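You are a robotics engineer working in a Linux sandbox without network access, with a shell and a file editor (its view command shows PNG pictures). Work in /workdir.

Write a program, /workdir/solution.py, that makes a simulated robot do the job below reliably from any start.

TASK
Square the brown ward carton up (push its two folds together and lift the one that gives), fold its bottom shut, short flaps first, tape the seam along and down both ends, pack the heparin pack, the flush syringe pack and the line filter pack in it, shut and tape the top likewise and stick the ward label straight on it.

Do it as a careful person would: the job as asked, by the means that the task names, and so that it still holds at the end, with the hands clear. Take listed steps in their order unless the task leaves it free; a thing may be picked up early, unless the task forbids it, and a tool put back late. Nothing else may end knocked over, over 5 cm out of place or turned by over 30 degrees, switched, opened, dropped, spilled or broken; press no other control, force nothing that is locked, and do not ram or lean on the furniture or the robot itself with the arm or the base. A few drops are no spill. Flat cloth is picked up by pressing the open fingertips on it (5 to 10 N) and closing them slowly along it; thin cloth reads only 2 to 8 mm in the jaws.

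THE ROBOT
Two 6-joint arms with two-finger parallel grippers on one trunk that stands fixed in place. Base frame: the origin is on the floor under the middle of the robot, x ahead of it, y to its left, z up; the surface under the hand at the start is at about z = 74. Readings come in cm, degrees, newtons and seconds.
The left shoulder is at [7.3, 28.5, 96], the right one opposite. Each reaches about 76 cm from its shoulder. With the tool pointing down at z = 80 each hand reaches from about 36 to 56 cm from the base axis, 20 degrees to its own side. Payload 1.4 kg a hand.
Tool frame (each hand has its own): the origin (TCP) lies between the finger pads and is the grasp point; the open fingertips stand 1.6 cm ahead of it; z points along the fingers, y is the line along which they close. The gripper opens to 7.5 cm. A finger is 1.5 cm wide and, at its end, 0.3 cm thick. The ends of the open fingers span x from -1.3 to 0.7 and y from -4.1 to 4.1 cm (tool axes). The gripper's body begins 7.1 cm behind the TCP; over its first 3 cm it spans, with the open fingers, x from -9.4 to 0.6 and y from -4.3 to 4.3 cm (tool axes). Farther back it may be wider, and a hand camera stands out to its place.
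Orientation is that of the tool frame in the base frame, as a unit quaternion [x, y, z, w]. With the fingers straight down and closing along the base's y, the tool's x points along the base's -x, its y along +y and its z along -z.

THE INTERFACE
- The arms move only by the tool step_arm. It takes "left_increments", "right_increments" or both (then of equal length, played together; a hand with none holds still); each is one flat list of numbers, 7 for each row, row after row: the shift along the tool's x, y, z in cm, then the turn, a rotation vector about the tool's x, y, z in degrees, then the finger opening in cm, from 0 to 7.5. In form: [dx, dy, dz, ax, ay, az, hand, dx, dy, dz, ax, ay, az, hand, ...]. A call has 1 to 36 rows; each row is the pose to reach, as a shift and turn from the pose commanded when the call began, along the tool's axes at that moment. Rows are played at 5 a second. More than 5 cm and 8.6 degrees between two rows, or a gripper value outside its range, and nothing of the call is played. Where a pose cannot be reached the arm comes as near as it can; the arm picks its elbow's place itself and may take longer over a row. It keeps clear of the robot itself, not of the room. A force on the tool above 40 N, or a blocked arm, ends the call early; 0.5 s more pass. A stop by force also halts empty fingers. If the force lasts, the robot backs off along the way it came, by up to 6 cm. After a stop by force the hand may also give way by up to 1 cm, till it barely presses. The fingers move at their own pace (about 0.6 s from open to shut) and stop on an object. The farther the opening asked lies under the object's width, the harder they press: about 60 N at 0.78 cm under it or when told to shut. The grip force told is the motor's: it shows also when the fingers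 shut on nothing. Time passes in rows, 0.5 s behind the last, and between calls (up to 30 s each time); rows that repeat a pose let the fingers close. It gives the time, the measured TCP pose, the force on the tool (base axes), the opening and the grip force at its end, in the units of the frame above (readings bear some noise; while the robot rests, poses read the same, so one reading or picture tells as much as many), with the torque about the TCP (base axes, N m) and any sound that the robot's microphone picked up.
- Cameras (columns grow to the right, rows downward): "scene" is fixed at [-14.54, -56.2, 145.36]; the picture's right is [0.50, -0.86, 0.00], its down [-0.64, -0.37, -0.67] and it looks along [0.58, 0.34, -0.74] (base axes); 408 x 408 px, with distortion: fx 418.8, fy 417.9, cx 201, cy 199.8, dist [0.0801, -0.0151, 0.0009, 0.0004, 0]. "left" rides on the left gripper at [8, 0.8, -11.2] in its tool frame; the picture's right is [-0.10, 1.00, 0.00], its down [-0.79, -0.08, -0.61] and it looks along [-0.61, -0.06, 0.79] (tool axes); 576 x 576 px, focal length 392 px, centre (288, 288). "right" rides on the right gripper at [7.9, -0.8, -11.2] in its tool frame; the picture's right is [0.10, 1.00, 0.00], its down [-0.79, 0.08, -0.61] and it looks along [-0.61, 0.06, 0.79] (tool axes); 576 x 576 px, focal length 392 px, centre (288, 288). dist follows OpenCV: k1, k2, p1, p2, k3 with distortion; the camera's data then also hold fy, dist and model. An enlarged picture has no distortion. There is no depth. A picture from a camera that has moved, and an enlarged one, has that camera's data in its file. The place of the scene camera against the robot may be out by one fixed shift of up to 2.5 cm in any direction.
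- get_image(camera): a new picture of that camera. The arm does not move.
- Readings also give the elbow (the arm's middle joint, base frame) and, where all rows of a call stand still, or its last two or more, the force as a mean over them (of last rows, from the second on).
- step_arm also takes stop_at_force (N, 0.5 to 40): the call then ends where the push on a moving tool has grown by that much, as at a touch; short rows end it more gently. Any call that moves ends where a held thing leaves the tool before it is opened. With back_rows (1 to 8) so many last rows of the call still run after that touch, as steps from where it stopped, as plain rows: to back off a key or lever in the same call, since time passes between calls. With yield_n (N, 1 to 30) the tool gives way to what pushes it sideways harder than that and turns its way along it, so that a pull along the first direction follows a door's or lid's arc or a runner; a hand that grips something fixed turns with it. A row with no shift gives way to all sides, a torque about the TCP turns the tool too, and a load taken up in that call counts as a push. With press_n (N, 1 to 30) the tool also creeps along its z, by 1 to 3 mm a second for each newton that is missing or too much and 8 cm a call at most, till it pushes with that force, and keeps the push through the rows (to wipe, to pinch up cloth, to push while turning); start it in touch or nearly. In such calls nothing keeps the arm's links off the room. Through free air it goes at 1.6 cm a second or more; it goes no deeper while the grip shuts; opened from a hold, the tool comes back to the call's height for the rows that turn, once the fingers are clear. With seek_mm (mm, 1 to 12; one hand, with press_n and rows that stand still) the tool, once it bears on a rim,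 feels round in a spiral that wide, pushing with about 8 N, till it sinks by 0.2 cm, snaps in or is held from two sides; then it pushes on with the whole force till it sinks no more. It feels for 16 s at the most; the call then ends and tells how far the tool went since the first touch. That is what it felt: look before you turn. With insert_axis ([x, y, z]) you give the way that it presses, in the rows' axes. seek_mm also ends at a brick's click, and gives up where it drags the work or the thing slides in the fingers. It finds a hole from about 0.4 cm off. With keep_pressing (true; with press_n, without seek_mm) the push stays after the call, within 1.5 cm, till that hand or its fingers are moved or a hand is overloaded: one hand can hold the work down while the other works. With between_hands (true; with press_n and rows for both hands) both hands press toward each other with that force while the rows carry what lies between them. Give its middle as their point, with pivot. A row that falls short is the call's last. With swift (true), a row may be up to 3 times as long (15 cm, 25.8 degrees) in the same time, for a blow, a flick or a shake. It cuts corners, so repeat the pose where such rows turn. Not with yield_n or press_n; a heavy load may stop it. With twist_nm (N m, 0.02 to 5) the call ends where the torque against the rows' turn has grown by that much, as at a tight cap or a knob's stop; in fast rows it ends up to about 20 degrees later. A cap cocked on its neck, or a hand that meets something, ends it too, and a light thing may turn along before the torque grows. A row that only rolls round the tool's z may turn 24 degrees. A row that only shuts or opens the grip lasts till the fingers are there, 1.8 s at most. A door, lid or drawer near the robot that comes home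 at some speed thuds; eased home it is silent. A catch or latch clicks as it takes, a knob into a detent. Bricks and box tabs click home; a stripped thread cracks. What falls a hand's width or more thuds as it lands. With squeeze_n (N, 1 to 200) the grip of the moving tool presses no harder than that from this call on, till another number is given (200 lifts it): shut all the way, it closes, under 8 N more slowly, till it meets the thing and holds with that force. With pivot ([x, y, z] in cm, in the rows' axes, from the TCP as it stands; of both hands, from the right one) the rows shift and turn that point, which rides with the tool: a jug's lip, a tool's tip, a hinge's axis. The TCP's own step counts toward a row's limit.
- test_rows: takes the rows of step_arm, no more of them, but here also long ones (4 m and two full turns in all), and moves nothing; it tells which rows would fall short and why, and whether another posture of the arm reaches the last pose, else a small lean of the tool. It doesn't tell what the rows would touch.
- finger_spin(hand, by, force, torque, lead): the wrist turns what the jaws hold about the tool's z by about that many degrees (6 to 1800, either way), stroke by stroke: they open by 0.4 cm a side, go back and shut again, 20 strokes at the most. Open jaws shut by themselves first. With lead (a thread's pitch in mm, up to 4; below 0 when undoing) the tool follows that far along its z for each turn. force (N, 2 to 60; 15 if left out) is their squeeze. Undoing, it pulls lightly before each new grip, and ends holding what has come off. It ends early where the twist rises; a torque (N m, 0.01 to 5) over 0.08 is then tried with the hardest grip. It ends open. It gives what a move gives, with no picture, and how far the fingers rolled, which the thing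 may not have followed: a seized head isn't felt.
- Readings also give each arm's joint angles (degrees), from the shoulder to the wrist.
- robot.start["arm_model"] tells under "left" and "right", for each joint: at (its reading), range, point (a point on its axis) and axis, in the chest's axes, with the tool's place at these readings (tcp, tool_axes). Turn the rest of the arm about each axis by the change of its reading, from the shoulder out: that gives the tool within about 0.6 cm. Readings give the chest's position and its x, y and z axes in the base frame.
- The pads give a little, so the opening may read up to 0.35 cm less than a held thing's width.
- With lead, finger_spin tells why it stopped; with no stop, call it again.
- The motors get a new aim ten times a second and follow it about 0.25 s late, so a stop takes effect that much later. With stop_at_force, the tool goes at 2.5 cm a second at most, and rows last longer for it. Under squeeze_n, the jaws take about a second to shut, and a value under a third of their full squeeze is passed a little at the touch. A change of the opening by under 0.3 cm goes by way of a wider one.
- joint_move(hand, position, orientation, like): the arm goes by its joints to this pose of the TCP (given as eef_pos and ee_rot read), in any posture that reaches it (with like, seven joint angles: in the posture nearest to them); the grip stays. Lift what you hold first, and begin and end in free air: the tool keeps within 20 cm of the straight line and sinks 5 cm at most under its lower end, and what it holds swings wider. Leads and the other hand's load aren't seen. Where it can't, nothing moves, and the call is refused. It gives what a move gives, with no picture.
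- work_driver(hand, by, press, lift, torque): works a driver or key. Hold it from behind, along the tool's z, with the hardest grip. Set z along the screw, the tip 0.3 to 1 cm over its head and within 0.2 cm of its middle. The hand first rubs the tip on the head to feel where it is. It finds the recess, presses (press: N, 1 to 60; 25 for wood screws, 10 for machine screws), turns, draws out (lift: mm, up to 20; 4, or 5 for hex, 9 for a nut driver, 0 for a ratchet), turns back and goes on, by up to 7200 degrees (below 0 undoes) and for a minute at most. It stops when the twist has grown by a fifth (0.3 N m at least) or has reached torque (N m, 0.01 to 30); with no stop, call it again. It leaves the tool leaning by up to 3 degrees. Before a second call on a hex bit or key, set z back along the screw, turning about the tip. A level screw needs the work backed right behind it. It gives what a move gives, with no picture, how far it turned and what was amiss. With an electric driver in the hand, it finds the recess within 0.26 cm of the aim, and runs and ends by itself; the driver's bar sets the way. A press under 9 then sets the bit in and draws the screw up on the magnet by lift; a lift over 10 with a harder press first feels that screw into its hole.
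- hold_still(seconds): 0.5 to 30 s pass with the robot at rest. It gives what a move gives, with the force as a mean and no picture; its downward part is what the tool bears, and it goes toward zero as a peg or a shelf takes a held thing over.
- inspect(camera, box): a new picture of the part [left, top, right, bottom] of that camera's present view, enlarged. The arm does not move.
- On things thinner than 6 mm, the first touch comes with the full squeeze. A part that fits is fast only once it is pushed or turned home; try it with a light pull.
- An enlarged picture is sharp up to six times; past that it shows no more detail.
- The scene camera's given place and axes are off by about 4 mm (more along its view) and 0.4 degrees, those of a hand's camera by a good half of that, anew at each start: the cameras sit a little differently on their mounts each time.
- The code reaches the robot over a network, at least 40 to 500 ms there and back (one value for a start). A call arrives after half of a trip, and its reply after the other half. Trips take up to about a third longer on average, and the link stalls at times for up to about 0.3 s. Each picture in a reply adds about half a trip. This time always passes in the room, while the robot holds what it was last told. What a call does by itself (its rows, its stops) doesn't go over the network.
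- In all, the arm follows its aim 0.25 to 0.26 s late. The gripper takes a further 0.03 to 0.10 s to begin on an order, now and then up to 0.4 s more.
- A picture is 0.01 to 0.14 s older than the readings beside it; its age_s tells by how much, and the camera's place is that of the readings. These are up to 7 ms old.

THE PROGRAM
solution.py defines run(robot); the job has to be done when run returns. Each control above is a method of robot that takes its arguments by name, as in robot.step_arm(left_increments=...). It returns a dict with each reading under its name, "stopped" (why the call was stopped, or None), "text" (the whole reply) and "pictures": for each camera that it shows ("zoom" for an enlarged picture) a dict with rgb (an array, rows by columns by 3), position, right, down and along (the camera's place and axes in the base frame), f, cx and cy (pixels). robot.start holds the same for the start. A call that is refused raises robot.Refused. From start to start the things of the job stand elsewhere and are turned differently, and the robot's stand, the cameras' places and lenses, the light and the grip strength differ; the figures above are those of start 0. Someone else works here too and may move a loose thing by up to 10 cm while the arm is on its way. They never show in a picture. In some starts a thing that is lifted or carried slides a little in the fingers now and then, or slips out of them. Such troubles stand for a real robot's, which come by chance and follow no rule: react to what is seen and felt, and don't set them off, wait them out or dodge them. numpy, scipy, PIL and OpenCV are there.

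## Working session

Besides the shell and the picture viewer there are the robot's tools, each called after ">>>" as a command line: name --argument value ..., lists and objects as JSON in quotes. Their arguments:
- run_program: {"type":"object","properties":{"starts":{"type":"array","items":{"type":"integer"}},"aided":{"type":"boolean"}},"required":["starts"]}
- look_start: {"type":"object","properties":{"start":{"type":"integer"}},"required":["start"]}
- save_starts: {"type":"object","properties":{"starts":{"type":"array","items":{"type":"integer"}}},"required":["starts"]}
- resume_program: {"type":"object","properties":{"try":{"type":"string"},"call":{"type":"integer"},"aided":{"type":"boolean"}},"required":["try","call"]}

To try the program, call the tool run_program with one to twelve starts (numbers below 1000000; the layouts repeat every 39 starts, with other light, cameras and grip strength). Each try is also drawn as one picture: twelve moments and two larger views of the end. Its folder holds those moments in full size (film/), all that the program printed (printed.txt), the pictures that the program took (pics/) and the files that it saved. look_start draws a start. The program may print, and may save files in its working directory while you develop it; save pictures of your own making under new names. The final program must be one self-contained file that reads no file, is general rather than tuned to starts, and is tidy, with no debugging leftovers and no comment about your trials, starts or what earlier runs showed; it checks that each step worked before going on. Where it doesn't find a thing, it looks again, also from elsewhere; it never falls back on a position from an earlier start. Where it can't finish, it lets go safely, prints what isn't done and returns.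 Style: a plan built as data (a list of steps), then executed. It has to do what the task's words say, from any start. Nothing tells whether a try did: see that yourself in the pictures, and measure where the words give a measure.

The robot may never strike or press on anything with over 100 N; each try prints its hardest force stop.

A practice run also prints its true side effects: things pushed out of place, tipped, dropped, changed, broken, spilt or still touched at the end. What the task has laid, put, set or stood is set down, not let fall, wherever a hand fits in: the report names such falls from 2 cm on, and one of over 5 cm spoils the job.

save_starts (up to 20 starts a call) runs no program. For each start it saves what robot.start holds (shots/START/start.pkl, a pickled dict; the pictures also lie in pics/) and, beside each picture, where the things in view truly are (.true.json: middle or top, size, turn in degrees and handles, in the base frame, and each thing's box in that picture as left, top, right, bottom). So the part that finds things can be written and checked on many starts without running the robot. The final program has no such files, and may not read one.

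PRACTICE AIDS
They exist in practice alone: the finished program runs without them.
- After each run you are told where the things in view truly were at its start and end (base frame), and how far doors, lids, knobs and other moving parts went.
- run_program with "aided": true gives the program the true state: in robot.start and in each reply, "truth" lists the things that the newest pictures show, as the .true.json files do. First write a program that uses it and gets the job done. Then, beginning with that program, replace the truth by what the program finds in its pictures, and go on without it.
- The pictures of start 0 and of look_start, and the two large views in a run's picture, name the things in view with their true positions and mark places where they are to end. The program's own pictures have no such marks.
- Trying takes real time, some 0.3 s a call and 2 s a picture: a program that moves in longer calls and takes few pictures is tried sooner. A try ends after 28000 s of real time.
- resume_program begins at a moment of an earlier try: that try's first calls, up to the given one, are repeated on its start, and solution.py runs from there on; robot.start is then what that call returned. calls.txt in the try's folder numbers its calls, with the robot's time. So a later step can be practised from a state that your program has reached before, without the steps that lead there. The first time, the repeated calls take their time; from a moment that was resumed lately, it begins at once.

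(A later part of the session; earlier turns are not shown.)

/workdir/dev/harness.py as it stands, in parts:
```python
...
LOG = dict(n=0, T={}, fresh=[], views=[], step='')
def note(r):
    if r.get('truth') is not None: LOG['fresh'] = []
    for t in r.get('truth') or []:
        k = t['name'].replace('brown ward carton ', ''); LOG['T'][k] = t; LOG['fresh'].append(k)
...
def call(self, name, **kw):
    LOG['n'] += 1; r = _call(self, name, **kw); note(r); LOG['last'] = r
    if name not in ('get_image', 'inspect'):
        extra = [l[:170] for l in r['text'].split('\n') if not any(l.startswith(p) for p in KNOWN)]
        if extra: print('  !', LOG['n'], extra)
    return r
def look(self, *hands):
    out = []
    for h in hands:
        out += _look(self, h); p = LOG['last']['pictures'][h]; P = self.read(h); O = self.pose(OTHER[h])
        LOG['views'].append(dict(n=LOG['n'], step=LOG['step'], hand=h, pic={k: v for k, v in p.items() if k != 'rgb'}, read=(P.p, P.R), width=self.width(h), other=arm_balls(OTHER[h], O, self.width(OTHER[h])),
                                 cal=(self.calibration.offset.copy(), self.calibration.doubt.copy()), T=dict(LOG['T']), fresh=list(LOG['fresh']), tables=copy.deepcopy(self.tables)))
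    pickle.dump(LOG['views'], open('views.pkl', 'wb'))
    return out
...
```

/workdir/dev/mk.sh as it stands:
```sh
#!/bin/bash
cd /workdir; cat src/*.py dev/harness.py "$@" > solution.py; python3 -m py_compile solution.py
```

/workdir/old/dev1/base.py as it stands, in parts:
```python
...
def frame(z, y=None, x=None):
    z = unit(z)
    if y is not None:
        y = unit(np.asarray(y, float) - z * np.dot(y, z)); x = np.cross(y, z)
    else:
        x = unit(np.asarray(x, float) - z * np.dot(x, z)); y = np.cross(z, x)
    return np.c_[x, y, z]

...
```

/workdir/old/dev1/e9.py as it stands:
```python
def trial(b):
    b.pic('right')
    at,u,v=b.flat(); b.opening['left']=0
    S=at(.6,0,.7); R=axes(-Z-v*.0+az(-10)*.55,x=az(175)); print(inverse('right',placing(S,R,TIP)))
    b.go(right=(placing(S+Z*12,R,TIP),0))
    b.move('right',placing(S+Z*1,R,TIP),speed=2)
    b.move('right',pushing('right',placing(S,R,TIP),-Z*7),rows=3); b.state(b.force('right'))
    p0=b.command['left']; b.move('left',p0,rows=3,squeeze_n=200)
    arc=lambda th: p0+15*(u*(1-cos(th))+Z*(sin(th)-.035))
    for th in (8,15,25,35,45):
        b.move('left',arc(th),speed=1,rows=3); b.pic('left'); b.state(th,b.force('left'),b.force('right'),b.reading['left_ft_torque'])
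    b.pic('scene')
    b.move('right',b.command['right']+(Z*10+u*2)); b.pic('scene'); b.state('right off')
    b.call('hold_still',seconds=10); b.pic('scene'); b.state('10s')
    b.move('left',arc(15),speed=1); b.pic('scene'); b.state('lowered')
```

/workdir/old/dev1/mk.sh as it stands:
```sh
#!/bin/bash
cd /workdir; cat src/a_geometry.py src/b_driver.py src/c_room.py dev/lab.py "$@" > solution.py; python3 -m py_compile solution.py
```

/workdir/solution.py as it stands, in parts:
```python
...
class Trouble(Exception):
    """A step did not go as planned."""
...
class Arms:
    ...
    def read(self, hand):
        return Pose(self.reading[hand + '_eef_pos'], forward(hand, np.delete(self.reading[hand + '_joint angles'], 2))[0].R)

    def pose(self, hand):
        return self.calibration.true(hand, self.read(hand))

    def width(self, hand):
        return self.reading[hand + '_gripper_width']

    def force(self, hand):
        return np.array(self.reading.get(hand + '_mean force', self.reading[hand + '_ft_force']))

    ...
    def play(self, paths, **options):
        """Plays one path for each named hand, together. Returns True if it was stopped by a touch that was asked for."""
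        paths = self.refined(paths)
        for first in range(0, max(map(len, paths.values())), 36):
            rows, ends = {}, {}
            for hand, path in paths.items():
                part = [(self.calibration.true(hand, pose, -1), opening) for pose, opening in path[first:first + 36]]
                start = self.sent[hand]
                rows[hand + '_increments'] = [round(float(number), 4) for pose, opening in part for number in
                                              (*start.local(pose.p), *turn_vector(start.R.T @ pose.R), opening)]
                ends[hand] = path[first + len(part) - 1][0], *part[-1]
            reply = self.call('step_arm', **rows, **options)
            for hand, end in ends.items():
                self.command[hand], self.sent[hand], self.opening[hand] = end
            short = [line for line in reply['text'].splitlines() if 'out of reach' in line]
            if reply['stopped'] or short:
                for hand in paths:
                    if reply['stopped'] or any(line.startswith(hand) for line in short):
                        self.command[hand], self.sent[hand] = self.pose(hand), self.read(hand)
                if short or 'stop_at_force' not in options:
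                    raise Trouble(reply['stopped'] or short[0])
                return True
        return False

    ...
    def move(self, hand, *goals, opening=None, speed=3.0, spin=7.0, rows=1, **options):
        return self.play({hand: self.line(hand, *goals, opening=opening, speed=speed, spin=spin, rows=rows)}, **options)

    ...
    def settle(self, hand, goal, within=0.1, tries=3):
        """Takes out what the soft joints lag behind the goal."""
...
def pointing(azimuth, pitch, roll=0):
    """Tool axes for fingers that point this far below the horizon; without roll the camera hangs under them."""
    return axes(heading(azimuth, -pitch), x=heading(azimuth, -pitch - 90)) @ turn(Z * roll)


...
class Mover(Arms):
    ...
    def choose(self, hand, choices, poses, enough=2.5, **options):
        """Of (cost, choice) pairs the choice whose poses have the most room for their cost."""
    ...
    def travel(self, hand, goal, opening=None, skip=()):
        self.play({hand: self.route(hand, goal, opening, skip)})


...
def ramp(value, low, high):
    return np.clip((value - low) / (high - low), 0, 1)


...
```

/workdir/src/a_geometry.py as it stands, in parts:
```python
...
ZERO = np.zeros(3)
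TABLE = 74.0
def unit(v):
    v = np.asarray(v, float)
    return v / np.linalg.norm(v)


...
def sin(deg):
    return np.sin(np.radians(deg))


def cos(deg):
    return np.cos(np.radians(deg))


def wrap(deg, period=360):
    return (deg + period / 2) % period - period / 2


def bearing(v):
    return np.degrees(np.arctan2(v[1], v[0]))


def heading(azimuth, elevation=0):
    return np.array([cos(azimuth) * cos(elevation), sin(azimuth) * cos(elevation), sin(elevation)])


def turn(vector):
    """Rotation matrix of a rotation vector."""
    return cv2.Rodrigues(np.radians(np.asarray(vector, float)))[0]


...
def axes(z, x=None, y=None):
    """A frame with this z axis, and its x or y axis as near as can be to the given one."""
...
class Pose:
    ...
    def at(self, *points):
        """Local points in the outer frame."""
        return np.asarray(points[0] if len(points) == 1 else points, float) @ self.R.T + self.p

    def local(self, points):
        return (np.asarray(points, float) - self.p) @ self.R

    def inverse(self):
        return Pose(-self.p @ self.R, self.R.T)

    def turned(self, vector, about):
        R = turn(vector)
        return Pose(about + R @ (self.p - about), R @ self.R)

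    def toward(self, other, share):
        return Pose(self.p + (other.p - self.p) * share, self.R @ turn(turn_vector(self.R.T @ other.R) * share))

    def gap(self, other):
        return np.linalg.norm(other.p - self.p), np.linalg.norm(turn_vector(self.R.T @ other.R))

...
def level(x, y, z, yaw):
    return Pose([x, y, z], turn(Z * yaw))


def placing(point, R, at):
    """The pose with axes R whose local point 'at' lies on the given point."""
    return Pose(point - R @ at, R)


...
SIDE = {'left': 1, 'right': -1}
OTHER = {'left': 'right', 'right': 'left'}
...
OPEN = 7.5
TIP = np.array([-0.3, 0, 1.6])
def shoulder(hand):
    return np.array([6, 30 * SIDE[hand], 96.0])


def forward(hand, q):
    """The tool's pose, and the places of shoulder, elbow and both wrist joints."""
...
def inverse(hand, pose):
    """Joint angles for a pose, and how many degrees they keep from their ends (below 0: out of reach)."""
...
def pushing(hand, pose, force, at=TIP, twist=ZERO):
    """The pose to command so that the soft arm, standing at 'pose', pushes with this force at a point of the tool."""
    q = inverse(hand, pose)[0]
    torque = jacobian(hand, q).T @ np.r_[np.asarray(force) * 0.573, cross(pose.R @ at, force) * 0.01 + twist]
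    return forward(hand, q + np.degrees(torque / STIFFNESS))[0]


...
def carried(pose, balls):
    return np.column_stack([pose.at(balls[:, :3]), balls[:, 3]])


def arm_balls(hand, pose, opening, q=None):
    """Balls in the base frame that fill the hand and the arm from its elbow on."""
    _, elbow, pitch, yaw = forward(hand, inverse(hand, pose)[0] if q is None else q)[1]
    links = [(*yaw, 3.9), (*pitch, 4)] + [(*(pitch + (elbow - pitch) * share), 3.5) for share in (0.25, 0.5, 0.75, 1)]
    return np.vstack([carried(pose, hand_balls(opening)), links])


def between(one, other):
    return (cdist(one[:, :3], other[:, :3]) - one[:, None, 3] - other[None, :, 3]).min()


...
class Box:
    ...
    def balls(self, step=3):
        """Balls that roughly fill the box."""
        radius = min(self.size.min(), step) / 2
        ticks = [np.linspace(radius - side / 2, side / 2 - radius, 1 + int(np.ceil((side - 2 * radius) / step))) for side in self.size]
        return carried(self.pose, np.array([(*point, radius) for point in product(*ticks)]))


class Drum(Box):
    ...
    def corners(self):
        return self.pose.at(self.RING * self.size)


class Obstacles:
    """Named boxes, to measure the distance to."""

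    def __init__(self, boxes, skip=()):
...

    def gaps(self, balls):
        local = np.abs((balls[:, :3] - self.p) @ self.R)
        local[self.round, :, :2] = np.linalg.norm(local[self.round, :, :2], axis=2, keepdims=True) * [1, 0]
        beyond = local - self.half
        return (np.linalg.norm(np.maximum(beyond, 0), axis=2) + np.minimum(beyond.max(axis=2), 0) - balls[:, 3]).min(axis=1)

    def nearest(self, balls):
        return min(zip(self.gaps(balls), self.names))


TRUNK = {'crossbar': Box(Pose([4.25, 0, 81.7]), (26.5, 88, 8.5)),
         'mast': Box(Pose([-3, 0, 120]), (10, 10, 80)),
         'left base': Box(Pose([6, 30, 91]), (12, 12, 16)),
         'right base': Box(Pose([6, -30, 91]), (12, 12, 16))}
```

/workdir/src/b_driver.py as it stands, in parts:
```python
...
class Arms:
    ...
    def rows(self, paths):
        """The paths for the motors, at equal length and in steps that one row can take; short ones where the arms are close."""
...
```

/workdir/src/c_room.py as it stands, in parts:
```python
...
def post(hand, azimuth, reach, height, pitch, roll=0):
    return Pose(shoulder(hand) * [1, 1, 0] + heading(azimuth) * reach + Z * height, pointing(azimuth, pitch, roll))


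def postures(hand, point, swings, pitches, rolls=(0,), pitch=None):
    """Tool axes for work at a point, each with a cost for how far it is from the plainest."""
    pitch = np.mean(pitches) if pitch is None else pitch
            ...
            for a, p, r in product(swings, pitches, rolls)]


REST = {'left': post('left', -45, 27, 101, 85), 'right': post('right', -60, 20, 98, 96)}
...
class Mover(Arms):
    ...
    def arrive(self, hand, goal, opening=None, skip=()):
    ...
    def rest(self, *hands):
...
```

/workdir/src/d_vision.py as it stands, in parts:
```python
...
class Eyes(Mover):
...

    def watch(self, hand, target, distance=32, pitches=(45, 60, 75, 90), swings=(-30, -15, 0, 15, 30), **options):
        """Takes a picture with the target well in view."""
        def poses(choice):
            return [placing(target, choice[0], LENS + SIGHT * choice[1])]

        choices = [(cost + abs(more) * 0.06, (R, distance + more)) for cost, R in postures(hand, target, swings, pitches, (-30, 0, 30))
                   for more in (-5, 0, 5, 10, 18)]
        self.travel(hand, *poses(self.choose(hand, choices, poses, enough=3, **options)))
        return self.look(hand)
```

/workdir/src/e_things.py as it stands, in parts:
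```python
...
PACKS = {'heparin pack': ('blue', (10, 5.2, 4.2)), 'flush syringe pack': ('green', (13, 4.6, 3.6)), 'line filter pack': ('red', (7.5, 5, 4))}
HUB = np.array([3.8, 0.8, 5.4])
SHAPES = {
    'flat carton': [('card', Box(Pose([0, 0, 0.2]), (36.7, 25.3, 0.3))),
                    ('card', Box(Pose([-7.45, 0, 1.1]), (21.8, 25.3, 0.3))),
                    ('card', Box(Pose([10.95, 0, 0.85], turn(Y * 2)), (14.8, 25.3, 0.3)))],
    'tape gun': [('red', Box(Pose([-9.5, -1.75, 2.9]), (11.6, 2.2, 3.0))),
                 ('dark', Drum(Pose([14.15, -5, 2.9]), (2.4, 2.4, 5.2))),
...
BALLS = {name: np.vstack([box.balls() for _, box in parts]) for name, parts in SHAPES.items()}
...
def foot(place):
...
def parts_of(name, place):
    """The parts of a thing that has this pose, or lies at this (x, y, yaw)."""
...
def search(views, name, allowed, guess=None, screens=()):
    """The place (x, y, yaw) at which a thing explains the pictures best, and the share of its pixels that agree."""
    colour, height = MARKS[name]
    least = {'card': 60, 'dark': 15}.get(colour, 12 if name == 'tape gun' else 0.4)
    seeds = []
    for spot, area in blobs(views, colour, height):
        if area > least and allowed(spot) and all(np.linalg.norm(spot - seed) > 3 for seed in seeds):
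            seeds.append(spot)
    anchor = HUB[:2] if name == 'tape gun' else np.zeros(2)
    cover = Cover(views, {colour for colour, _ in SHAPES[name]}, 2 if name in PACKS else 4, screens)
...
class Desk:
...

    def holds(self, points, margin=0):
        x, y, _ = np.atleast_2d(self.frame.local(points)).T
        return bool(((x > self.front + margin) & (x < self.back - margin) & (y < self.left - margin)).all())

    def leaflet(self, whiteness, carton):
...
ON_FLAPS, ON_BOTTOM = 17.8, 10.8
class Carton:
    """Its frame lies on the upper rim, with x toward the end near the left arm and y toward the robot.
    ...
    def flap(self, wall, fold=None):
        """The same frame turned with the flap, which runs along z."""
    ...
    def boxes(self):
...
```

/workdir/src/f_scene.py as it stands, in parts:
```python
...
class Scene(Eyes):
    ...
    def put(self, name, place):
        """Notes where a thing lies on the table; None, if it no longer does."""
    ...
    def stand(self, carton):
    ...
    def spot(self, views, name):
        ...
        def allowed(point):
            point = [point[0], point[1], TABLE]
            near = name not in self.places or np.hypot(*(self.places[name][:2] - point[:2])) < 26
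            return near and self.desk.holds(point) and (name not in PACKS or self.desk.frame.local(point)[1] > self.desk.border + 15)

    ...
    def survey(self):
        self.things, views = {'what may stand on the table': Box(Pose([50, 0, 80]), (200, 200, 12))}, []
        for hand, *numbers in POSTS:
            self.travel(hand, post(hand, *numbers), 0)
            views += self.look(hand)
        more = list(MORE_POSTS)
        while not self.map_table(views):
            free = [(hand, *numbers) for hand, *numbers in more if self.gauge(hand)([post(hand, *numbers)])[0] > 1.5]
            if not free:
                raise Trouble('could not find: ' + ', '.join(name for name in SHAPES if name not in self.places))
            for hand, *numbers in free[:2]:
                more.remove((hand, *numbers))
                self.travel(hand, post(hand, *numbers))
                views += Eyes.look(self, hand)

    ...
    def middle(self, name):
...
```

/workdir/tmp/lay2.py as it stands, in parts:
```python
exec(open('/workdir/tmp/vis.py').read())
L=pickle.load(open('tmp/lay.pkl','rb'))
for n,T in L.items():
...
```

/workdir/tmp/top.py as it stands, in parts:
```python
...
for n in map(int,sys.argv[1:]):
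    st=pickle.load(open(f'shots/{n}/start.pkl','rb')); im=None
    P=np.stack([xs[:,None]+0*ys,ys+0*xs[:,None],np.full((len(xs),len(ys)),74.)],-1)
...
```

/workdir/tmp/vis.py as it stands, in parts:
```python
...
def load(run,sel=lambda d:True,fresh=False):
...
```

```bash
cd /workdir && python3 - <<'E'
s=open('src/a_geometry.py').read()
s=s.replace('''    def gaps(self, balls):
        local''','''    def gaps(self, balls):
        """The distance from each box to each ball."""
        local''').replace("return (np.linalg.norm(np.maximum(beyond, 0), axis=2) + np.minimum(beyond.max(axis=2), 0) - balls[:, 3]).min(axis=1)","return np.linalg.norm(np.maximum(beyond, 0), axis=2) + np.minimum(beyond.max(axis=2), 0) - balls[:, 3]").replace("return min(zip(self.gaps(balls), self.names))","return min(zip(self.gaps(balls).min(axis=1), self.names))")
s=s.replace("        radius = min(self.size.min(), step) / 2\n","        radius = min(self.size.min(), step) / 2\n")
s=s.replace('''        return self.pose.at(self.RING * self.size)
''','''        return self.pose.at(self.RING * self.size)

    def balls(self, step=3):
        radius = min(self.size.min(), step) / 2
        return carried(self.pose, np.insert(self.RING[::3] * (self.size - 2 * radius), 3, radius, axis=1))
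''')
open('src/a_geometry.py','w').write(s)
s=open('src/e_things.py').read()
s=s.replace('''    def holds(self, points, margin=0):
        x, y, _ = np.atleast_2d(self.frame.local(points)).T
        return bool(((x > self.front + margin) & (x < self.back - margin) & (y < self.left - margin)).all())
''','''    def margin(self, points):
        """How far the points lie inside the table's edges."""
        x, y, _ = np.moveaxis(self.frame.local(points), -1, 0)
        return np.min([x - self.front, self.back - x, self.left - y], axis=0)
''')
open('src/e_things.py','w').write(s)
s=open('src/f_scene.py').read()
s=s.replace("self.desk.holds(point)","self.desk.margin(point) > -2")
open('src/f_scene.py','w').write(s)
E
cat > src/g_slide.py <<'E'


# ---------------------------------------------------------------- sliding things over the table under a fingertip

STEPS = [(i, j) for i in (-1, 0, 1) for j in (-1, 0, 1) if i or j]
SHIFTS = np.stack(np.meshgrid(*[np.arange(-33, 33.1, 1.5)] * 2, [0], indexing='ij'), axis=-1)[:, :, 0]
PRESS_SPOTS = {'flat carton': [(x, y, 1.1) for x in (-8, 0, 9) for y in (-4, 4)], 'tape gun': [HUB + heading(a) * 2.4 for a in range(0, 360, 90)],
               **{name: [Z * size[2]] for name, (_, size) in PACKS.items()}}


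class Slider(Scene):
    def slide_way(self, name, accept):
        """The frames along the easiest way to a place that is accepted."""
        start = foot(self.places[name])
        balls, obstacles = carried(start, BALLS[name]), Obstacles({**self.things, 'crossbar': TRUNK['crossbar']}, (name,))
        gaps = np.array([obstacles.gaps((balls + np.insert(row, 3, 0, axis=1)[:, None]).reshape(-1, 4)).min(axis=0).reshape(len(row), -1).min(axis=1)
                         for row in SHIFTS])
        spots = start.p + SHIFTS
        reach = np.min([np.linalg.norm(spots - shoulder(hand) * [1, 1, 0] - Z * TABLE, axis=2) for hand in SIDE], axis=0)
        toll = 1 + 12 * ramp(gaps, 2.5, 0) + 200 * ramp(gaps, 0, -4) + 500 * ((self.desk.margin(spots) < 4) | (reach > 69))
        cost, home = np.full(gaps.shape, np.inf), (len(gaps) // 2,) * 2
        cost[home] = 0
        for _ in range(70):
            around = np.pad(cost, 1, constant_values=np.inf)
            cost = np.min([cost] + [np.roll(around, step, (0, 1))[1:-1, 1:-1] + toll * np.hypot(*step) for step in STEPS], axis=0)
        for cell in zip(*np.unravel_index(np.argsort(cost, axis=None), cost.shape)):
            if cost[cell] < 450 and (gaps[cell] > 1.5 or cell == home) and accept(start + SHIFTS[cell]):
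                cells = [cell]
                while cells[-1] != home:
                    cells.append(min((tuple(np.clip(np.add(cells[-1], step), 0, len(cost) - 1)) for step in STEPS), key=cost.__getitem__))
                shifts = np.array([SHIFTS[cell] for cell in cells[::-1]])
                shifts[1:-1] = (shifts[:-2] + shifts[1:-1] + shifts[2:]) / 3
                return [start + shift for shift in shifts]
        return None

    def slide_poses(self, frames, choice):
        spot, R = choice
        return [placing(frame.at(spot), frame.R @ frames[0].R.T @ R, TIP) for frame in frames]

    def slide_choice(self, name, frames, **options):
        """The hand, and its spot on the thing and its axes, that suit this way best; and the room they leave."""
        flat, results = name == 'flat carton', []
        keys = [frames[k] for k in sorted({0, len(frames) // 3, 2 * len(frames) // 3, len(frames) - 1})]
        for hand in SIDE:
            point = frames[len(frames) // 2].p
            if flat:
                ways = postures(hand, point, (-40, -20, 0, 20, 40), (55, 70)) + postures(hand, point, (0,), (90,), range(-90, 91, 30))
            else:
                ways = postures(hand, point, (-36, -18, 0, 18, 36), (24, 32, 42, 54, 66, 80, 95), (-90, -45, 0, 45, 90), 66)
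            choices = [(cost - 0.04 * (frames[-1].at(spot) - frames[0].at(spot)) @ frames[0].R @ unit(spot), (spot, R))
                       for cost, R in ways for spot in PRESS_SPOTS[name]]
            results.append((*self.best(hand, choices, lambda choice: [pose + Z * 0.5 for pose in self.slide_poses(keys, choice)], enough=1.8,
                                       opening=OPEN * flat, skip=(name, 'table'), other=arm_balls(OTHER[hand], REST[OTHER[hand]], 0), **options), hand))
        _, choice, room, _, hand = max(results, key=lambda result: result[0])
        return hand, choice, room

    def slide(self, name, frames, force):
        """Slides a thing along the frames and finds it anew. Stops short where no hand can follow."""
        hand, choice, room = self.slide_choice(name, frames)
        while room < 0.3 and len(frames) > 4:
            frames = frames[:len(frames) * 2 // 3]
            hand, choice, room = self.slide_choice(name, frames)
        if room < 0.1:
            raise Trouble('no hand gets at the ' + name)
        print('   slide', name, hand, frames[0].p[:2], frames[-1].p[:2], round(frames[-1].yaw - frames[0].yaw), 'room', round(room, 1))  #dev
        self.rest(OTHER[hand])
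        back = Z * 3 - choice[1][:, 2] * 3
        self.arrive(hand, self.slide_poses(frames, choice)[0] + back, OPEN * (name == 'flat carton'))
        seen = self.command[hand]
        if self.locate(name, hand, self.look(hand)) > 2.5:
            return
        found = foot(self.places[name])
        error = found.at(choice[0]) - frames[0].at(choice[0])
        poses = [pose + error * (1 - k / len(frames)) for k, pose in enumerate(self.slide_poses(frames, choice))]
        if self.command[hand].gap(seen)[0] > 3:
            self.travel(hand, poses[0] + back)
        self.move(hand, poses[0] + Z * 1.8, speed=2)
        self.settle(hand, tries=1)
        sink = self.touch(hand, poses[0] + Z * 0.8, -Z) - 0.8
        ahead = [ZERO] + [unit(b.p - a.p + 1e-6) for a, b in zip(poses, poses[1:])]
        self.move(hand, *[pushing(hand, pose - Z * sink, (way * 0.35 - Z) * force) for pose, way in zip(poses, ahead)], speed=1.2, spin=3, rows=2)
        self.move(hand, poses[-1] + Z * 1.5, poses[-1] + back, speed=1.5)
        self.put(name, (*frames[-1].p[:2], self.places[name][2] + wrap(frames[-1].yaw - frames[0].yaw)))
        self.locate(name, hand, self.look(hand))

    def shift_until(self, name, accept, force=7):
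        """Slides a thing until its place is accepted; accept(frame, slack) is asked with more slack for a place yet to be reached."""
        for _ in range(5):
            if accept(foot(self.places[name]), 0):
                return
            frames = self.slide_way(name, lambda frame: accept(frame, 1))
            if not frames:
                raise Trouble('there is no way to slide the ' + name)
            self.slide(name, frames, force)
        raise Trouble('the %s does not slide where it should' % name)
E
cat > src/h_square.py <<'E'


# ---------------------------------------------------------------- making room, and squaring the carton up

FOOTPRINT = np.vstack([Box(Pose(Z * 2), (25, 19, 4)).balls(),
                       [(x, 9.5 * cos(a), 12.5 + 9.5 * sin(a), 3) for x in (-9, -3, 3, 9) for a in range(0, 360, 30)]])
WORK_ROOM = np.array([(-17, 0, 8, 5), (-18, 0, 15, 6), (-18, 0, 22, 6), (-24, 7, 14, 7), (17, 0, 7, 4), (20, 0, 13, 6)], float)
LOWER_TIP = np.array([-0.3, -OPEN / 2, 1.6])
HOOK = axes(heading(-98, -48), x=heading(-8))
PIN = np.array([-3.5, -5, 1.1])


def hooking(flat, y, z):
    """The open left hand with its lower fingertip at the short bottom flap of the flat carton."""
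    return flat @ placing(np.array([7, y, z]), HOOK, LOWER_TIP)


def on_flap(bend):
    """The left hand on that flap, seen from the flap's wall: x along the wall from its crease, y toward the flap, z outward."""
    return Pose([3.5, 5.3, 0], turn(X * bend)) @ Pose([0, 6.5, 0], axes(heading(-98), x=X))


ALOFT = placing(np.array([44, -6, 107.0]), turn(Z * 50) @ turn(X * 10), on_flap(25).p)


def rolled(angle):
    return ALOFT @ Pose(ZERO, turn(Y * angle)) @ on_flap(np.interp(angle, (0, 90), (25, 12)))


def standing(site):
    """The left hand on the flap of the carton that stands at this site."""
    return site @ Pose([11, -7.5, 12.6], np.column_stack([Y, Z, X])) @ on_flap(26)


class Squarer(Slider):
    def packs_near(self, balls, margin=1.0):
        packs = [name for name in PACKS if name in self.places]
        return [name for name in packs if Obstacles({name: self.things[name + ' 0']}).nearest(balls)[0] < margin]

    def choose_site(self):
        """Where the carton is to stand: in good reach of both arms and clear of what stays."""
        fixed = Obstacles(self.things, ('pack', 'flat carton', 'gun'))
        gun = Obstacles({name: box for name, box in self.things.items() if 'gun' in name})

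        def cost(place):
            site = foot(place)
            body, ends = carried(site, FOOTPRINT), carried(site, WORK_ROOM)
            room = min(fixed.nearest(body)[0] - 1, fixed.nearest(ends)[0], gun.nearest(body)[0] - 1, self.desk.margin(body[:, :3]).min() + 2)
            left, right = np.hypot(*(site.at(X * 11) - shoulder('left'))[:2]), np.hypot(*(site.p - shoulder('right'))[:2])
            return (max(0, 2 - room) * 2 + max(0, left - 55) * 0.8 + max(0, 34 - right) * 0.8 + max(0, right - 38) * 0.6
                    + np.hypot(place[0] - 41, place[1] + 24) * 0.1 + abs(place[2] - 108) * 0.08 + len(self.packs_near(body)) * 0.3)

        self.site = np.array(min(product(np.arange(32, 49, 1.5), np.arange(-36, -5, 1.5), range(96, 127, 6)), key=cost), float)

    def hook_keys(self, flat):
        return [hooking(flat, 14.1, 1), hooking(flat, 8.2, 3.5), hooking(flat, 15, 9)]

    def choose_bench(self):
        """Where the flat carton has to lie for the left hand to get at its flap; it stays if it can."""
        here = self.places['flat carton']
        gauge = self.gauge('left', OPEN, ('pack', 'flat carton', 'table', 'arm'))
        if gauge(self.hook_keys(foot(here)))[0] > 0.9:
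            return here
        fixed, best = Obstacles(self.things, ('pack', 'flat carton')), (np.inf, None)
        for shift in sorted(product(range(-10, 19, 2), range(-20, 21, 2), range(-64, 33, 8)), key=lambda s: np.hypot(s[0], s[1]) + abs(s[2]) * 0.4):
            cost, flat = (np.hypot(*shift[:2]) + abs(shift[2]) * 0.4) * 0.1, foot(here + shift)
            if cost > best[0]:
                break
            room = min(gauge(self.hook_keys(flat), 1)[0], self.desk.margin(flat.p) - 8)
            if room > 1:
                balls = carried(flat, BALLS['flat carton'])
                room = min(room, fixed.nearest(balls)[0] + 1)
                best = min(best, (cost + max(0, 2.2 - room) * 2 + 0.5 * len(self.packs_near(balls)), tuple(here + shift)))
        if best[1] is None:
            raise Trouble('there is no place to square the carton')
        return np.array(best[1])

    def make_room(self):
        self.choose_site()
        for _ in range(6):
            here, bench = foot(self.places['flat carton']), foot(self.choose_bench())
            frames = [here.toward(bench, share) for share in np.linspace(0, 1, 12)]
            moving = max(here.gap(bench)) > 0.1
            zones = [carried(foot(self.site), FOOTPRINT)] + [arm_balls('left', pose, OPEN) for pose in self.hook_keys(bench)]
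            zones += [carried(frame, BALLS['flat carton']) for frame in frames[5::2] if moving]
            print('   site', self.site, 'bench', bench.p[:2], round(bench.yaw), moving)  #dev
            if self.clear_packs(np.vstack(zones)):
                continue
            if not moving:
                return
            self.slide('flat carton', frames, 8)
        raise Trouble('the flat carton does not slide to where it can be squared')

    def clear_packs(self, zone):
        """Slides the packs out of the zone, and to where they can be fetched once the carton stands. True, if any had to move."""
        carton = Carton([*self.site, 0, 0, 0, 0, 0], ON_BOTTOM).boxes()

        def fit(name):
            def accept(frame, slack):
                return (Obstacles({name: parts_of(name, frame)[0][1]}).nearest(zone)[0] > 0.8 + 1.7 * slack
                        and self.slide_choice(name, [frame], extra=carton)[2] > 0.6 + 0.8 * slack)
            return accept

        amiss = [name for name in PACKS if not fit(name)(foot(self.places[name]), 0)]
        for name in sorted(amiss, key=lambda name: -self.desk.frame.local(self.middle(name))[1]):
            self.shift_until(name, fit(name))
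        return bool(amiss)

    def pinch_flap(self, height):
        """The right hand pins the carton while the left one hooks its flap up and pinches it. True, if it holds one flap."""
        self.rest('right')
        self.arrive('left', hooking(foot(self.places['flat carton']), 17, 8), OPEN)
        if self.locate('flat carton', 'left', self.look('left')) > 1.5:
            self.make_room()
            self.rest('right')
            self.arrive('left', hooking(foot(self.places['flat carton']), 17, 8), OPEN)
            self.locate('flat carton', 'left', self.look('left'))
        flat = foot(self.places['flat carton'])
        self.travel('left', hooking(flat, 16, 7), OPEN)
        choices = [(cost + abs(x) * 0.05, placing(flat.at(PIN + X * x), R, TIP)) for x in (0, -3, 2)
                   for cost, R in postures('right', flat.at(PIN), (-30, 0, 30), (60, 75, 90, 100), range(-90, 91, 45), 90)]
        hands = np.vstack([arm_balls('left', pose, OPEN) for pose in self.hook_keys(flat)])
        pin = self.choose('right', choices, lambda pose: [pose, pose + Z * 4], opening=0, skip=('flat carton', 'table'), other=hands)
        self.arrive('right', pin + Z * 4, 0)
        self.move('right', pin + Z, pushing('right', pin, -Z * 12), speed=1)
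        self.move('left', hooking(flat, 14.2, 1.2), speed=2)
        self.settle('left', tries=1)
        floor = -self.touch('left', hooking(flat, 14.2, 0), -Z, LOWER_TIP)
        self.move('left', hooking(flat, 14.2, floor + 1.5), hooking(flat, 14.2, floor + height), speed=0.8)
        self.settle('left', within=0.05, tries=3)
        self.move('left', hooking(flat, 11.9, floor + height), speed=0.5)
        truth('hooked', 'floor', round(floor, 2), flat.local(self.pose('left').at(LOWER_TIP)) - Z * floor)  #dev
        self.move('left', *[hooking(flat, 5.3 + r * cos(a), floor + height + r * sin(a)) for a, r in ((8, 6.5), (20, 6), (35, 5.2), (48, 4.4))], speed=0.4)
        start = self.command['left']
        self.play({'left': [(start @ Pose(Y * -3.6 * k / 8), OPEN * (1 - k / 8)) for k in range(1, 9)]}, squeeze_n=20)
        width = self.grip('left', 0)
        peek(self, 'pinched', round(width, 2))  #dev
        if not 0.1 < width < 0.52:
            self.move('left', self.command['left'], self.command['left'] @ Pose(Z * -7), opening=3, speed=1.5, rows=3)
        self.move('right', pin + Z * 3, pin + Z * 7)
        return width

    def square(self):
        height = 0.38
        for _ in range(5):
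            width = self.pinch_flap(height)
            if 0.1 < width < 0.52:
                break
            height += 0.15 if width > 0.5 else -0.1 if height > 0.25 else 0.35
        else:
            raise Trouble('the flap of the flat carton could not be pinched')
        flat = foot(self.places['flat carton'])
        self.rest('right')
        self.put('flat carton', None)
        under = max(0, 19 - flat.at(-18.5, 12.6, 0)[0])
        lifted = self.command['left'].turned(flat.R[:, 1] * -14, flat.at(X * -18.5)) + flat.R[:, 0] * min(12, under / cos(flat.yaw))
        self.move('left', self.command['left'].turned(flat.R[:, 1] * -14, flat.at(X * -18.5)), lifted, lifted + Z * 8, speed=1.5, spin=3)
        self.move('left', rolled(0), speed=2, spin=4)
        peek(self, 'aloft', ALOFT.at(7.5, 0, 0), ALOFT.at(-11, 0, 0))  #dev
        stop = placing(ALOFT.at(-18, 3, 0), pointing(30, 50), TIP)
        self.travel('right', stop + Z * 6, 0)
        self.move('right', stop, speed=1.5)
        for angles in ((20, 45, 70, 90), (135, 135), (75,)):
            self.move('left', *map(rolled, angles), spin=5)
            peek(self, 'rolled', angles[-1])  #dev
        self.move('right', stop + (Z * 6 - ALOFT.R[:, 0] * 14))
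        self.rest('right')
        site = foot(self.site)
        over = standing(site) + (Z * 6 + site.R[:, 0] * 4)
        self.move('left', rolled(75).toward(over, 0.5) + Z * 4, over, speed=2, spin=5)
        peek(self, 'hanging', site.at(11, 0, 12.6), site.at(-11, 0, 12.6))  #dev
        self.move('left', standing(site) + Z * 1.5, standing(site) - Z * 0.3, speed=1)
        peek(self, 'down')  #dev
        self.play({'left': [(self.command['left'], opening) for opening in (1, 1, 1.6, 1.6, 2.5, 2.5, 4, 4)]})
        self.move('left', self.command['left'] @ Pose(Z * -6))
        self.stand(Carton([*self.site, 0, 0, 0, 0, 0], ON_FLAPS))
        peek(self, 'stands')  #dev
E
python3 - <<'E'
s=open('/workdir/dev/harness.py').read()
s+='''
def peek(job, *tag, cams=('scene',)):
    seen = []
    for c in cams: job.call('get_image', camera=c); seen += LOG['fresh']
    LOG['fresh'] = seen; T = LOG['T']
    truth(*tag, *[f"{k[0]}{T[k]['centre']}" for k in ('left wall', 'right wall', 'back wall') if k in seen])
def check(job, *names):
    T = LOG['T']; out = []
    for n in names or job.places:
        try:
            if n == 'flat carton':
                a = np.array(T['left wall']['centre']); k = np.array(T['back wall']['centre']); p = np.array([*((a * 15 + k * 22) / 37)[:2], bearing(a - k)])
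            else: t = T[{'tape gun': 'red tape gun'}.get(n, n)]; p = np.array([*t['centre'][:2], t['yaw']])
            d = job.places[n] - p; d[2] = wrap(d[2], 180); out.append(f'{n[:3]}{d.round(1)}')
        except KeyError: pass
    return ' '.join(out)
def snapshot(job, name):
    state = {k: v for k, v in job.__dict__.items() if k not in ('robot', 'reading')}
    def plain(o):
        if isinstance(o, (Pose, Box, Desk, Carton, Calibration)): return ('@', type(o).__name__, plain(o.__dict__))
        if isinstance(o, dict): return {k: plain(v) for k, v in o.items()}
        return o
    pickle.dump((plain(state), LOG['T']), open(f"state_{LOG['n']:03d}_{name}.pkl", 'wb'))
def restore(job, blob):
    def rich(o):
        if isinstance(o, tuple) and len(o) == 3 and isinstance(o[0], str) and o[0] == '@':
            x = object.__new__(globals()[o[1]]); x.__dict__.update(rich(o[2])); return x
        if isinstance(o, dict): return {k: rich(v) for k, v in o.items()}
        return o
    state, LOG['T'] = pickle.loads(base64.b64decode(blob)); job.__dict__.update(rich(state))
RESUME = None
def drive(job, plan):
    note(job.robot.start); first = 0
    if RESUME: restore(job, RESUME[2]); LOG['n'] = RESUME[0]; first = RESUME[1]
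    for k, (name, *args) in list(enumerate(plan))[first:]:
        LOG['step'] = name; t = time.time()
        try: getattr(job, name)(*args) if isinstance(name, str) else name(job, *args)
        except Trouble as e: print('TROUBLE', LOG['n'], name, str(e)[:300], [f'{f.name}:{f.lineno}' for f in traceback.extract_tb(e.__traceback__)][1:]); return
        if isinstance(name, str): print(f"== {k} {name} #{LOG['n']} {time.time() - t:.0f}s", check(job) if name in ('survey',) else ''); snapshot(job, k + 1)
'''
s=s.replace("step=LOG['step']","step=str(LOG['step']), job=(dict(self.places), self.carton and (self.carton.values, self.carton.height))")
open('/workdir/dev/harness.py','w').write(s)
E
cat > dev/dry.py <<'E'
"""kinematic dry run with the truth in place of vision: python3 dev/dry.py [-v] START..."""
import sys,pickle,io,contextlib,os
os.chdir('/workdir'); exec(open('solution.py').read())
LAY=pickle.load(open('tmp/lay.pkl','rb'))
class Fake:
    class Refused(Exception): pass
    def __init__(s,n):
        s.start=pickle.load(open(f'shots/{n}/start.pkl','rb')); s.n=0; s.msgs=[]
        s.P={h:forward(h,np.delete(s.start[h+'_joint angles'],2))[0] for h in SIDE}; s.g={h:7.5 for h in SIDE}
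    def reply(s):
        r={'text':'t: 0 snap rip','stopped':None,'pictures':{}}
        for h in SIDE: r.update({h+'_eef_pos':s.P[h].p,h+'_joint angles':np.insert(inverse(h,s.P[h])[0],2,0),h+'_gripper_width':s.g[h],h+'_ft_force':np.zeros(3),h+'_ft_torque':np.zeros(3)})
        return r
    def step_arm(s,**k):
        s.n+=1; rows={h:np.reshape(k[h+'_increments'],(-1,7)) for h in SIDE if h+'_increments' in k}; P0=dict(s.P); worst={}
        W=Obstacles({**TRUNK,**s.job.things,'table':Box(Pose([40,0,69]),(200,200,8))},('flat','carton','what may'))
        for i in range(len(next(iter(rows.values())))):
            for h,r in rows.items():
                P=P0[h]@Pose(r[i,:3],turn(r[i,3:6])); d,a=P.gap(s.P[h]); s.P[h]=P; s.g[h]=r[i,6]
                c={'reach':inverse(h,P)[1]/5-.3,'row':min(5-d,8.6-a)}
                B=s.job.balls(h,P,r[i,6]); tip=np.linalg.norm(B[:,:3]-P.p,axis=1)<2+r[i,6]/2
                g,n=W.nearest(B[~tip]); c[n]=g
                c['arm']=between(B,arm_balls(OTHER[h],s.P[OTHER[h]],s.g[OTHER[h]]))-2
                for n,v in c.items():
                    if v<min(0,worst.get((h,n),0)): worst[h,n]=v
        if worst:
            st=[f for f in traceback.extract_stack() if f.name not in('call','play','move','step_arm','travel','arrive')][-1]
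            s.msgs.append(f'{st.name}:{st.lineno} '+', '.join(f'{h[0]} {n} {v:.1f}' for (h,n),v in worst.items()))
        return s.reply()
    def other(s,**k): s.n+=1; return s.reply()
    get_image=inspect=hold_still=other
def peek(*a,**k): pass
truth=snapshot=peek
exec(open('dev/fake.py').read())
verbose='-v' in sys.argv
for n in [int(a) for a in sys.argv[1:] if a!='-v'] or [n for n in LAY if FULL(LAY[n])]:
    f=Fake(n); f.job=Dry(f); f.job.truth=LAY[n]; out=io.StringIO(); t=time.time(); LOG['n']=0
    with contextlib.redirect_stdout(sys.stdout if verbose else out): drive(f.job,STEPS_DEV)
    L=out.getvalue().splitlines(); keep=[l.strip()[:150] for l in L if 'TROUBLE' in l or (os.environ.get('SHOW') and any(w in l for w in os.environ['SHOW'].split(',')))]
    print(n,getattr(f.job,'site',''),f.n,f'{time.time()-t:.0f}s',sum('slide' in l for l in L),'|'.join(keep),'|'.join(dict.fromkeys(f.msgs))[:400],flush=True)
E
cat > dev/fake.py <<'E'
def FULL(T): return all(k in T for k in ('left wall','back wall','red tape gun','carton leaflet'))
class Dry(Job):
    def survey(s):
        T=s.truth; a=np.array(T['left wall']['centre']); k=np.array(T['back wall']['centre'])
        s.put('flat carton',[*((a*15+k*22)/37)[:2],bearing(a-k)])
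        for n in list(SHAPES)[1:]: t=T[{'tape gun':'red tape gun'}.get(n,n)]; s.put(n,[*t['centre'][:2],t['yaw']])
        D=s.desk=object.__new__(Desk); lf=T['carton leaflet']; D.yaw=-45 if lf['yaw']+90<-20 else 0; D.frame=level(0,0,TABLE,D.yaw)
        c=D.frame.local(s.middle('flat carton')); D.front,D.back,D.left=c[0]-20,c[0]+52,max(D.frame.local(s.middle(n))[1] for n in s.places)+11
        D.boxes={'left wall':Box(D.frame@Pose([0,D.left+21,50]),(400,40,100)),'back wall':Box(D.frame@Pose([D.back+21,0,50]),(40,400,100)),
                 'leaflet':Box(level(*lf['centre'][:2],TABLE,lf['yaw']+90)@Pose(X*-9.65,turn(Y*20))@Pose([8,0,10]),(16,43,37))}
        D.border=D.frame.local(carried(foot(s.places['tape gun']),BALLS['tape gun'])[:,:3])[:,1].min()-7
        s.things.update({**D.boxes,'other work':Box(D.frame@Pose([60,D.border-30,0]),(200,60,18))})
        s.rest('right','left')
    def look(s,*h): return [None]
    def locate(s,*a,**k): return 0
    def touch(s,hand,pose,way,at=TIP): s.move(hand,pose+way*.2); return 0
    def grip(s,hand,opening,squeeze=200):
        Job.grip(s,hand,opening,squeeze); f=traceback.extract_stack()[-2].name
        return {'pinch_flap':.25}.get(f,opening)
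E
cat > dev/r1.py <<'E'
class Job(Squarer): pass
def views(job):
    for h,k in (('left',0),('right',0),('right',1)):
        job.watch(h,job.carton.frame.at(0,0,1),(38,46)[k],pitches=((60,75,90),(40,50))[k])
    truth('seen')
STEPS_DEV=[('survey',),('make_room',),('square',),(views,)]
def run(robot): drive(Job(robot),STEPS_DEV)
E
dev/mk.sh dev/r1.py; timeout 550 python3 dev/dry.py
```

```text
2 [ 41. -24. 108.] 34 7s 1 TROUBLE 34 <function views at 0x7f03abed5800> no room for the left hand (reach) ['views:1459', 'watch:790', 'choose:492'] square:1375 r reach -0.5|rest:548 r reach -0.4
4 [ 38.  -16.5 108. ] 35 5s 1 TROUBLE 35 <function views at 0x7f03abed5800> no room for the left hand (reach) ['views:1459', 'watch:790', 'choose:492'] square:1375 r reach -0.5|rest:548 r reach -0.4
7 [ 41. -24. 108.] 45 7s 3 TROUBLE 45 <function views at 0x7f03abed5800> no room for the left hand (reach) ['views:1459', 'watch:790', 'choose:492'] square:1375 r reach -0.5|rest:548 r reach -0.4
8 [ 39.5 -19.5 108. ] 39 9s 2 TROUBLE 39 <function views at 0x7f03abed5800> no room for the left hand (reach) ['views:1459', 'watch:790', 'choose:492'] square:1375 r reach -0.5|rest:548 r reach -0.4
11 [ 41. -24. 108.] 34 5s 1 TROUBLE 34 <function views at 0x7f03abed5800> no room for the left hand (reach) ['views:1459', 'watch:790', 'choose:492'] square:1375 r reach -0.5|rest:548 r reach -0.4
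13 [ 38. -15. 108.] 43 9s 2  square:1375 r reach -0.5|rest:548 r reach -0.4
18 [ 41. -24. 108.] 34 5s 1 TROUBLE 34 <function views at 0x7f03abed5800> no room for the left hand (reach) ['views:1459', 'watch:790', 'choose:492'] square:1375 r reach -0.5|rest:548 r reach -0.4
23 [ 39.5 -21.  108. ] 39 6s 2 TROUBLE 39 <function views at 0x7f03abed5800> no room for the left hand (reach) ['views:1459', 'watch:790', 'choose:492'] square:1375 r reach -0.5|rest:548 r reach -0.4
24 [ 41. -24. 108.] 35 4s 1 TROUBLE 35 <function views at 0x7f03abed5800> no room for the left hand (reach) ['views:1459', 'watch:790', 'choose:492'] square:1375 r reach -0.5|rest:548 r reach -0.4
26 [ 41. -24. 108.] 28 3s 0 TROUBLE 28 <function views at 0x7f03abed5800> no room for the left hand (reach) ['views:1459', 'watch:790', 'choose:492'] square:1375 r reach -0.5|rest:548 r reach -0.4
27 [ 41.  -25.5 108. ] 28 3s 0 TROUBLE 28 <function views at 0x7f03abed5800> no room for the left hand (reach) ['views:1459', 'watch:790', 'choose:492'] square:1375 r reach -0.5|rest:548 r reach -0.4
28 [ 39.5 -21.  108. ] 40 5s 2 TROUBLE 40 <function views at 0x7f03abed5800> no room for the left hand (reach) ['views:1459', 'watch:790', 'choose:492'] square:1375 r reach -0.5|rest:548 r reach -0.4
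29 [ 41. -24. 108.] 40 6s 2 TROUBLE 40 <function views at 0x7f03abed5800> no room for the left hand (reach) ['views:1459', 'watch:790', 'choose:492'] square:1375 r reach -0.5|rest:548 r reach -0.4
30 [ 39.5 -18.  108. ] 34 4s 1 TROUBLE 34 <function views at 0x7f03abed5800> no room for the left hand (reach) ['views:1459', 'watch:790', 'choose:492'] square:1375 r reach -0.5|rest:548 r reach -0.4
33 [ 39.5 -21.  102. ] 34 4s 1 TROUBLE 34 <function views at 0x7f03abed5800> no room for the left hand (reach) ['views:1459', 'watch:790', 'choose:492'] square:1375 r reach -0.5|rest:548 r reach -0.4
34 [ 41. -24. 108.] 28 4s 0 TROUBLE 28 <function views at 0x7f03abed5800> no room for the left hand (reach) ['views:1459', 'watch:790', 'choose:492'] square:1375 r reach -0.5|rest:548 r reach -0.4
35 [ 39.5 -19.5 108. ] 40 6s 2 TROUBLE 40 <function views at 0x7f03abed5800> no room for the left hand (reach) ['views:1459', 'watch:790', 'choose:492'] square:1375 r reach -0.5|rest:548 r reach -0.3
36 [ 41. -24. 108.] 44 8s 3 TROUBLE 44 <function views at 0x7f03abed5800> no room for the left hand (reach) ['views:1459', 'watch:790', 'choose:492'] square:1375 r reach -0.5|rest:548 r reach -0.4
```

```bash
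cd /workdir && python3 - <<'E'
s=open('src/d_vision.py').read()
s=s.replace("pitches=(45, 60, 75, 90), swings=(-30, -15, 0, 15, 30), **options):","pitch=70, **options):")
s=s.replace('''        choices = [(cost + abs(more) * 0.06, (R, distance + more)) for cost, R in postures(hand, target, swings, pitches, (-30, 0, 30))
                   for more in (-5, 0, 5, 10, 18)]''','''        choices = [(cost + abs(more) * 0.06, (R, distance + more)) for more in (-10, -5, 0, 5, 10, 18)
                   for cost, R in postures(hand, target, range(-30, 31, 15), range(30, 91, 10), range(-60, 61, 30), pitch)]''')
open('src/d_vision.py','w').write(s)
s=open('src/h_square.py').read()
s=s.replace('''        self.move('right', stop + (Z * 6 - ALOFT.R[:, 0] * 14))
        self.rest('right')
''','''        self.move('right', stop + Z * 4, post('right', -30, 28, 110, 52))
        self.rest('right')
''')
open('src/h_square.py','w').write(s)
s=open('dev/r1.py').read()
s=s.replace("pitches=((60,75,90),(40,50))[k])","(70,40)[k])")
open('dev/r1.py','w').write(s)
E
dev/mk.sh dev/r1.py; SHOW=slide timeout 550 python3 dev/dry.py 2 7 13 36 29
```

```text
2 [ 41. -24. 108.] 37 6s 1 slide flat carton right [ 30.91 -25.93] [ 36.91 -25.93] 0 room 6.7 
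7 [ 41. -24. 108.] 48 7s 3 slide line filter pack left [44.8 -9.8] [44.8 -2.3] 0 room 6.6|slide flush syringe pack right [ 50.9 -22.1] [53.9 -2.6] 0 room 3.9|slide flat carton right [ 25.19 -37.01] [ 35.19 -37.01] -8 room 4.1 
13 [ 38. -15. 108.] 43 9s 2 slide line filter pack right [ 53.8 -12.9] [ 65.8 -14.4] 0 room 5.2|slide flat carton right [ 28.12 -11.1 ] [ 40.12 -17.1 ] 0 room 4.6 
36 [ 41. -24. 108.] 47 9s 3 slide heparin pack right [ 44.3 -17.5] [36.8 -4. ] 0 room 2.8|slide line filter pack right [ 51.9 -32.1] [ 59.4 -32.1] 0 room 5.3|slide flat carton right [ 23.81 -32.99] [ 33.81 -34.99] -8 room 5.2 
29 [ 41. -24. 108.] 43 6s 2 slide heparin pack left [37.8 -8.6] [39.3 -2.6] 0 room 5.3|slide flat carton right [ 30.91 -32.99] [ 36.91 -34.99] 0 room 5.8 
```

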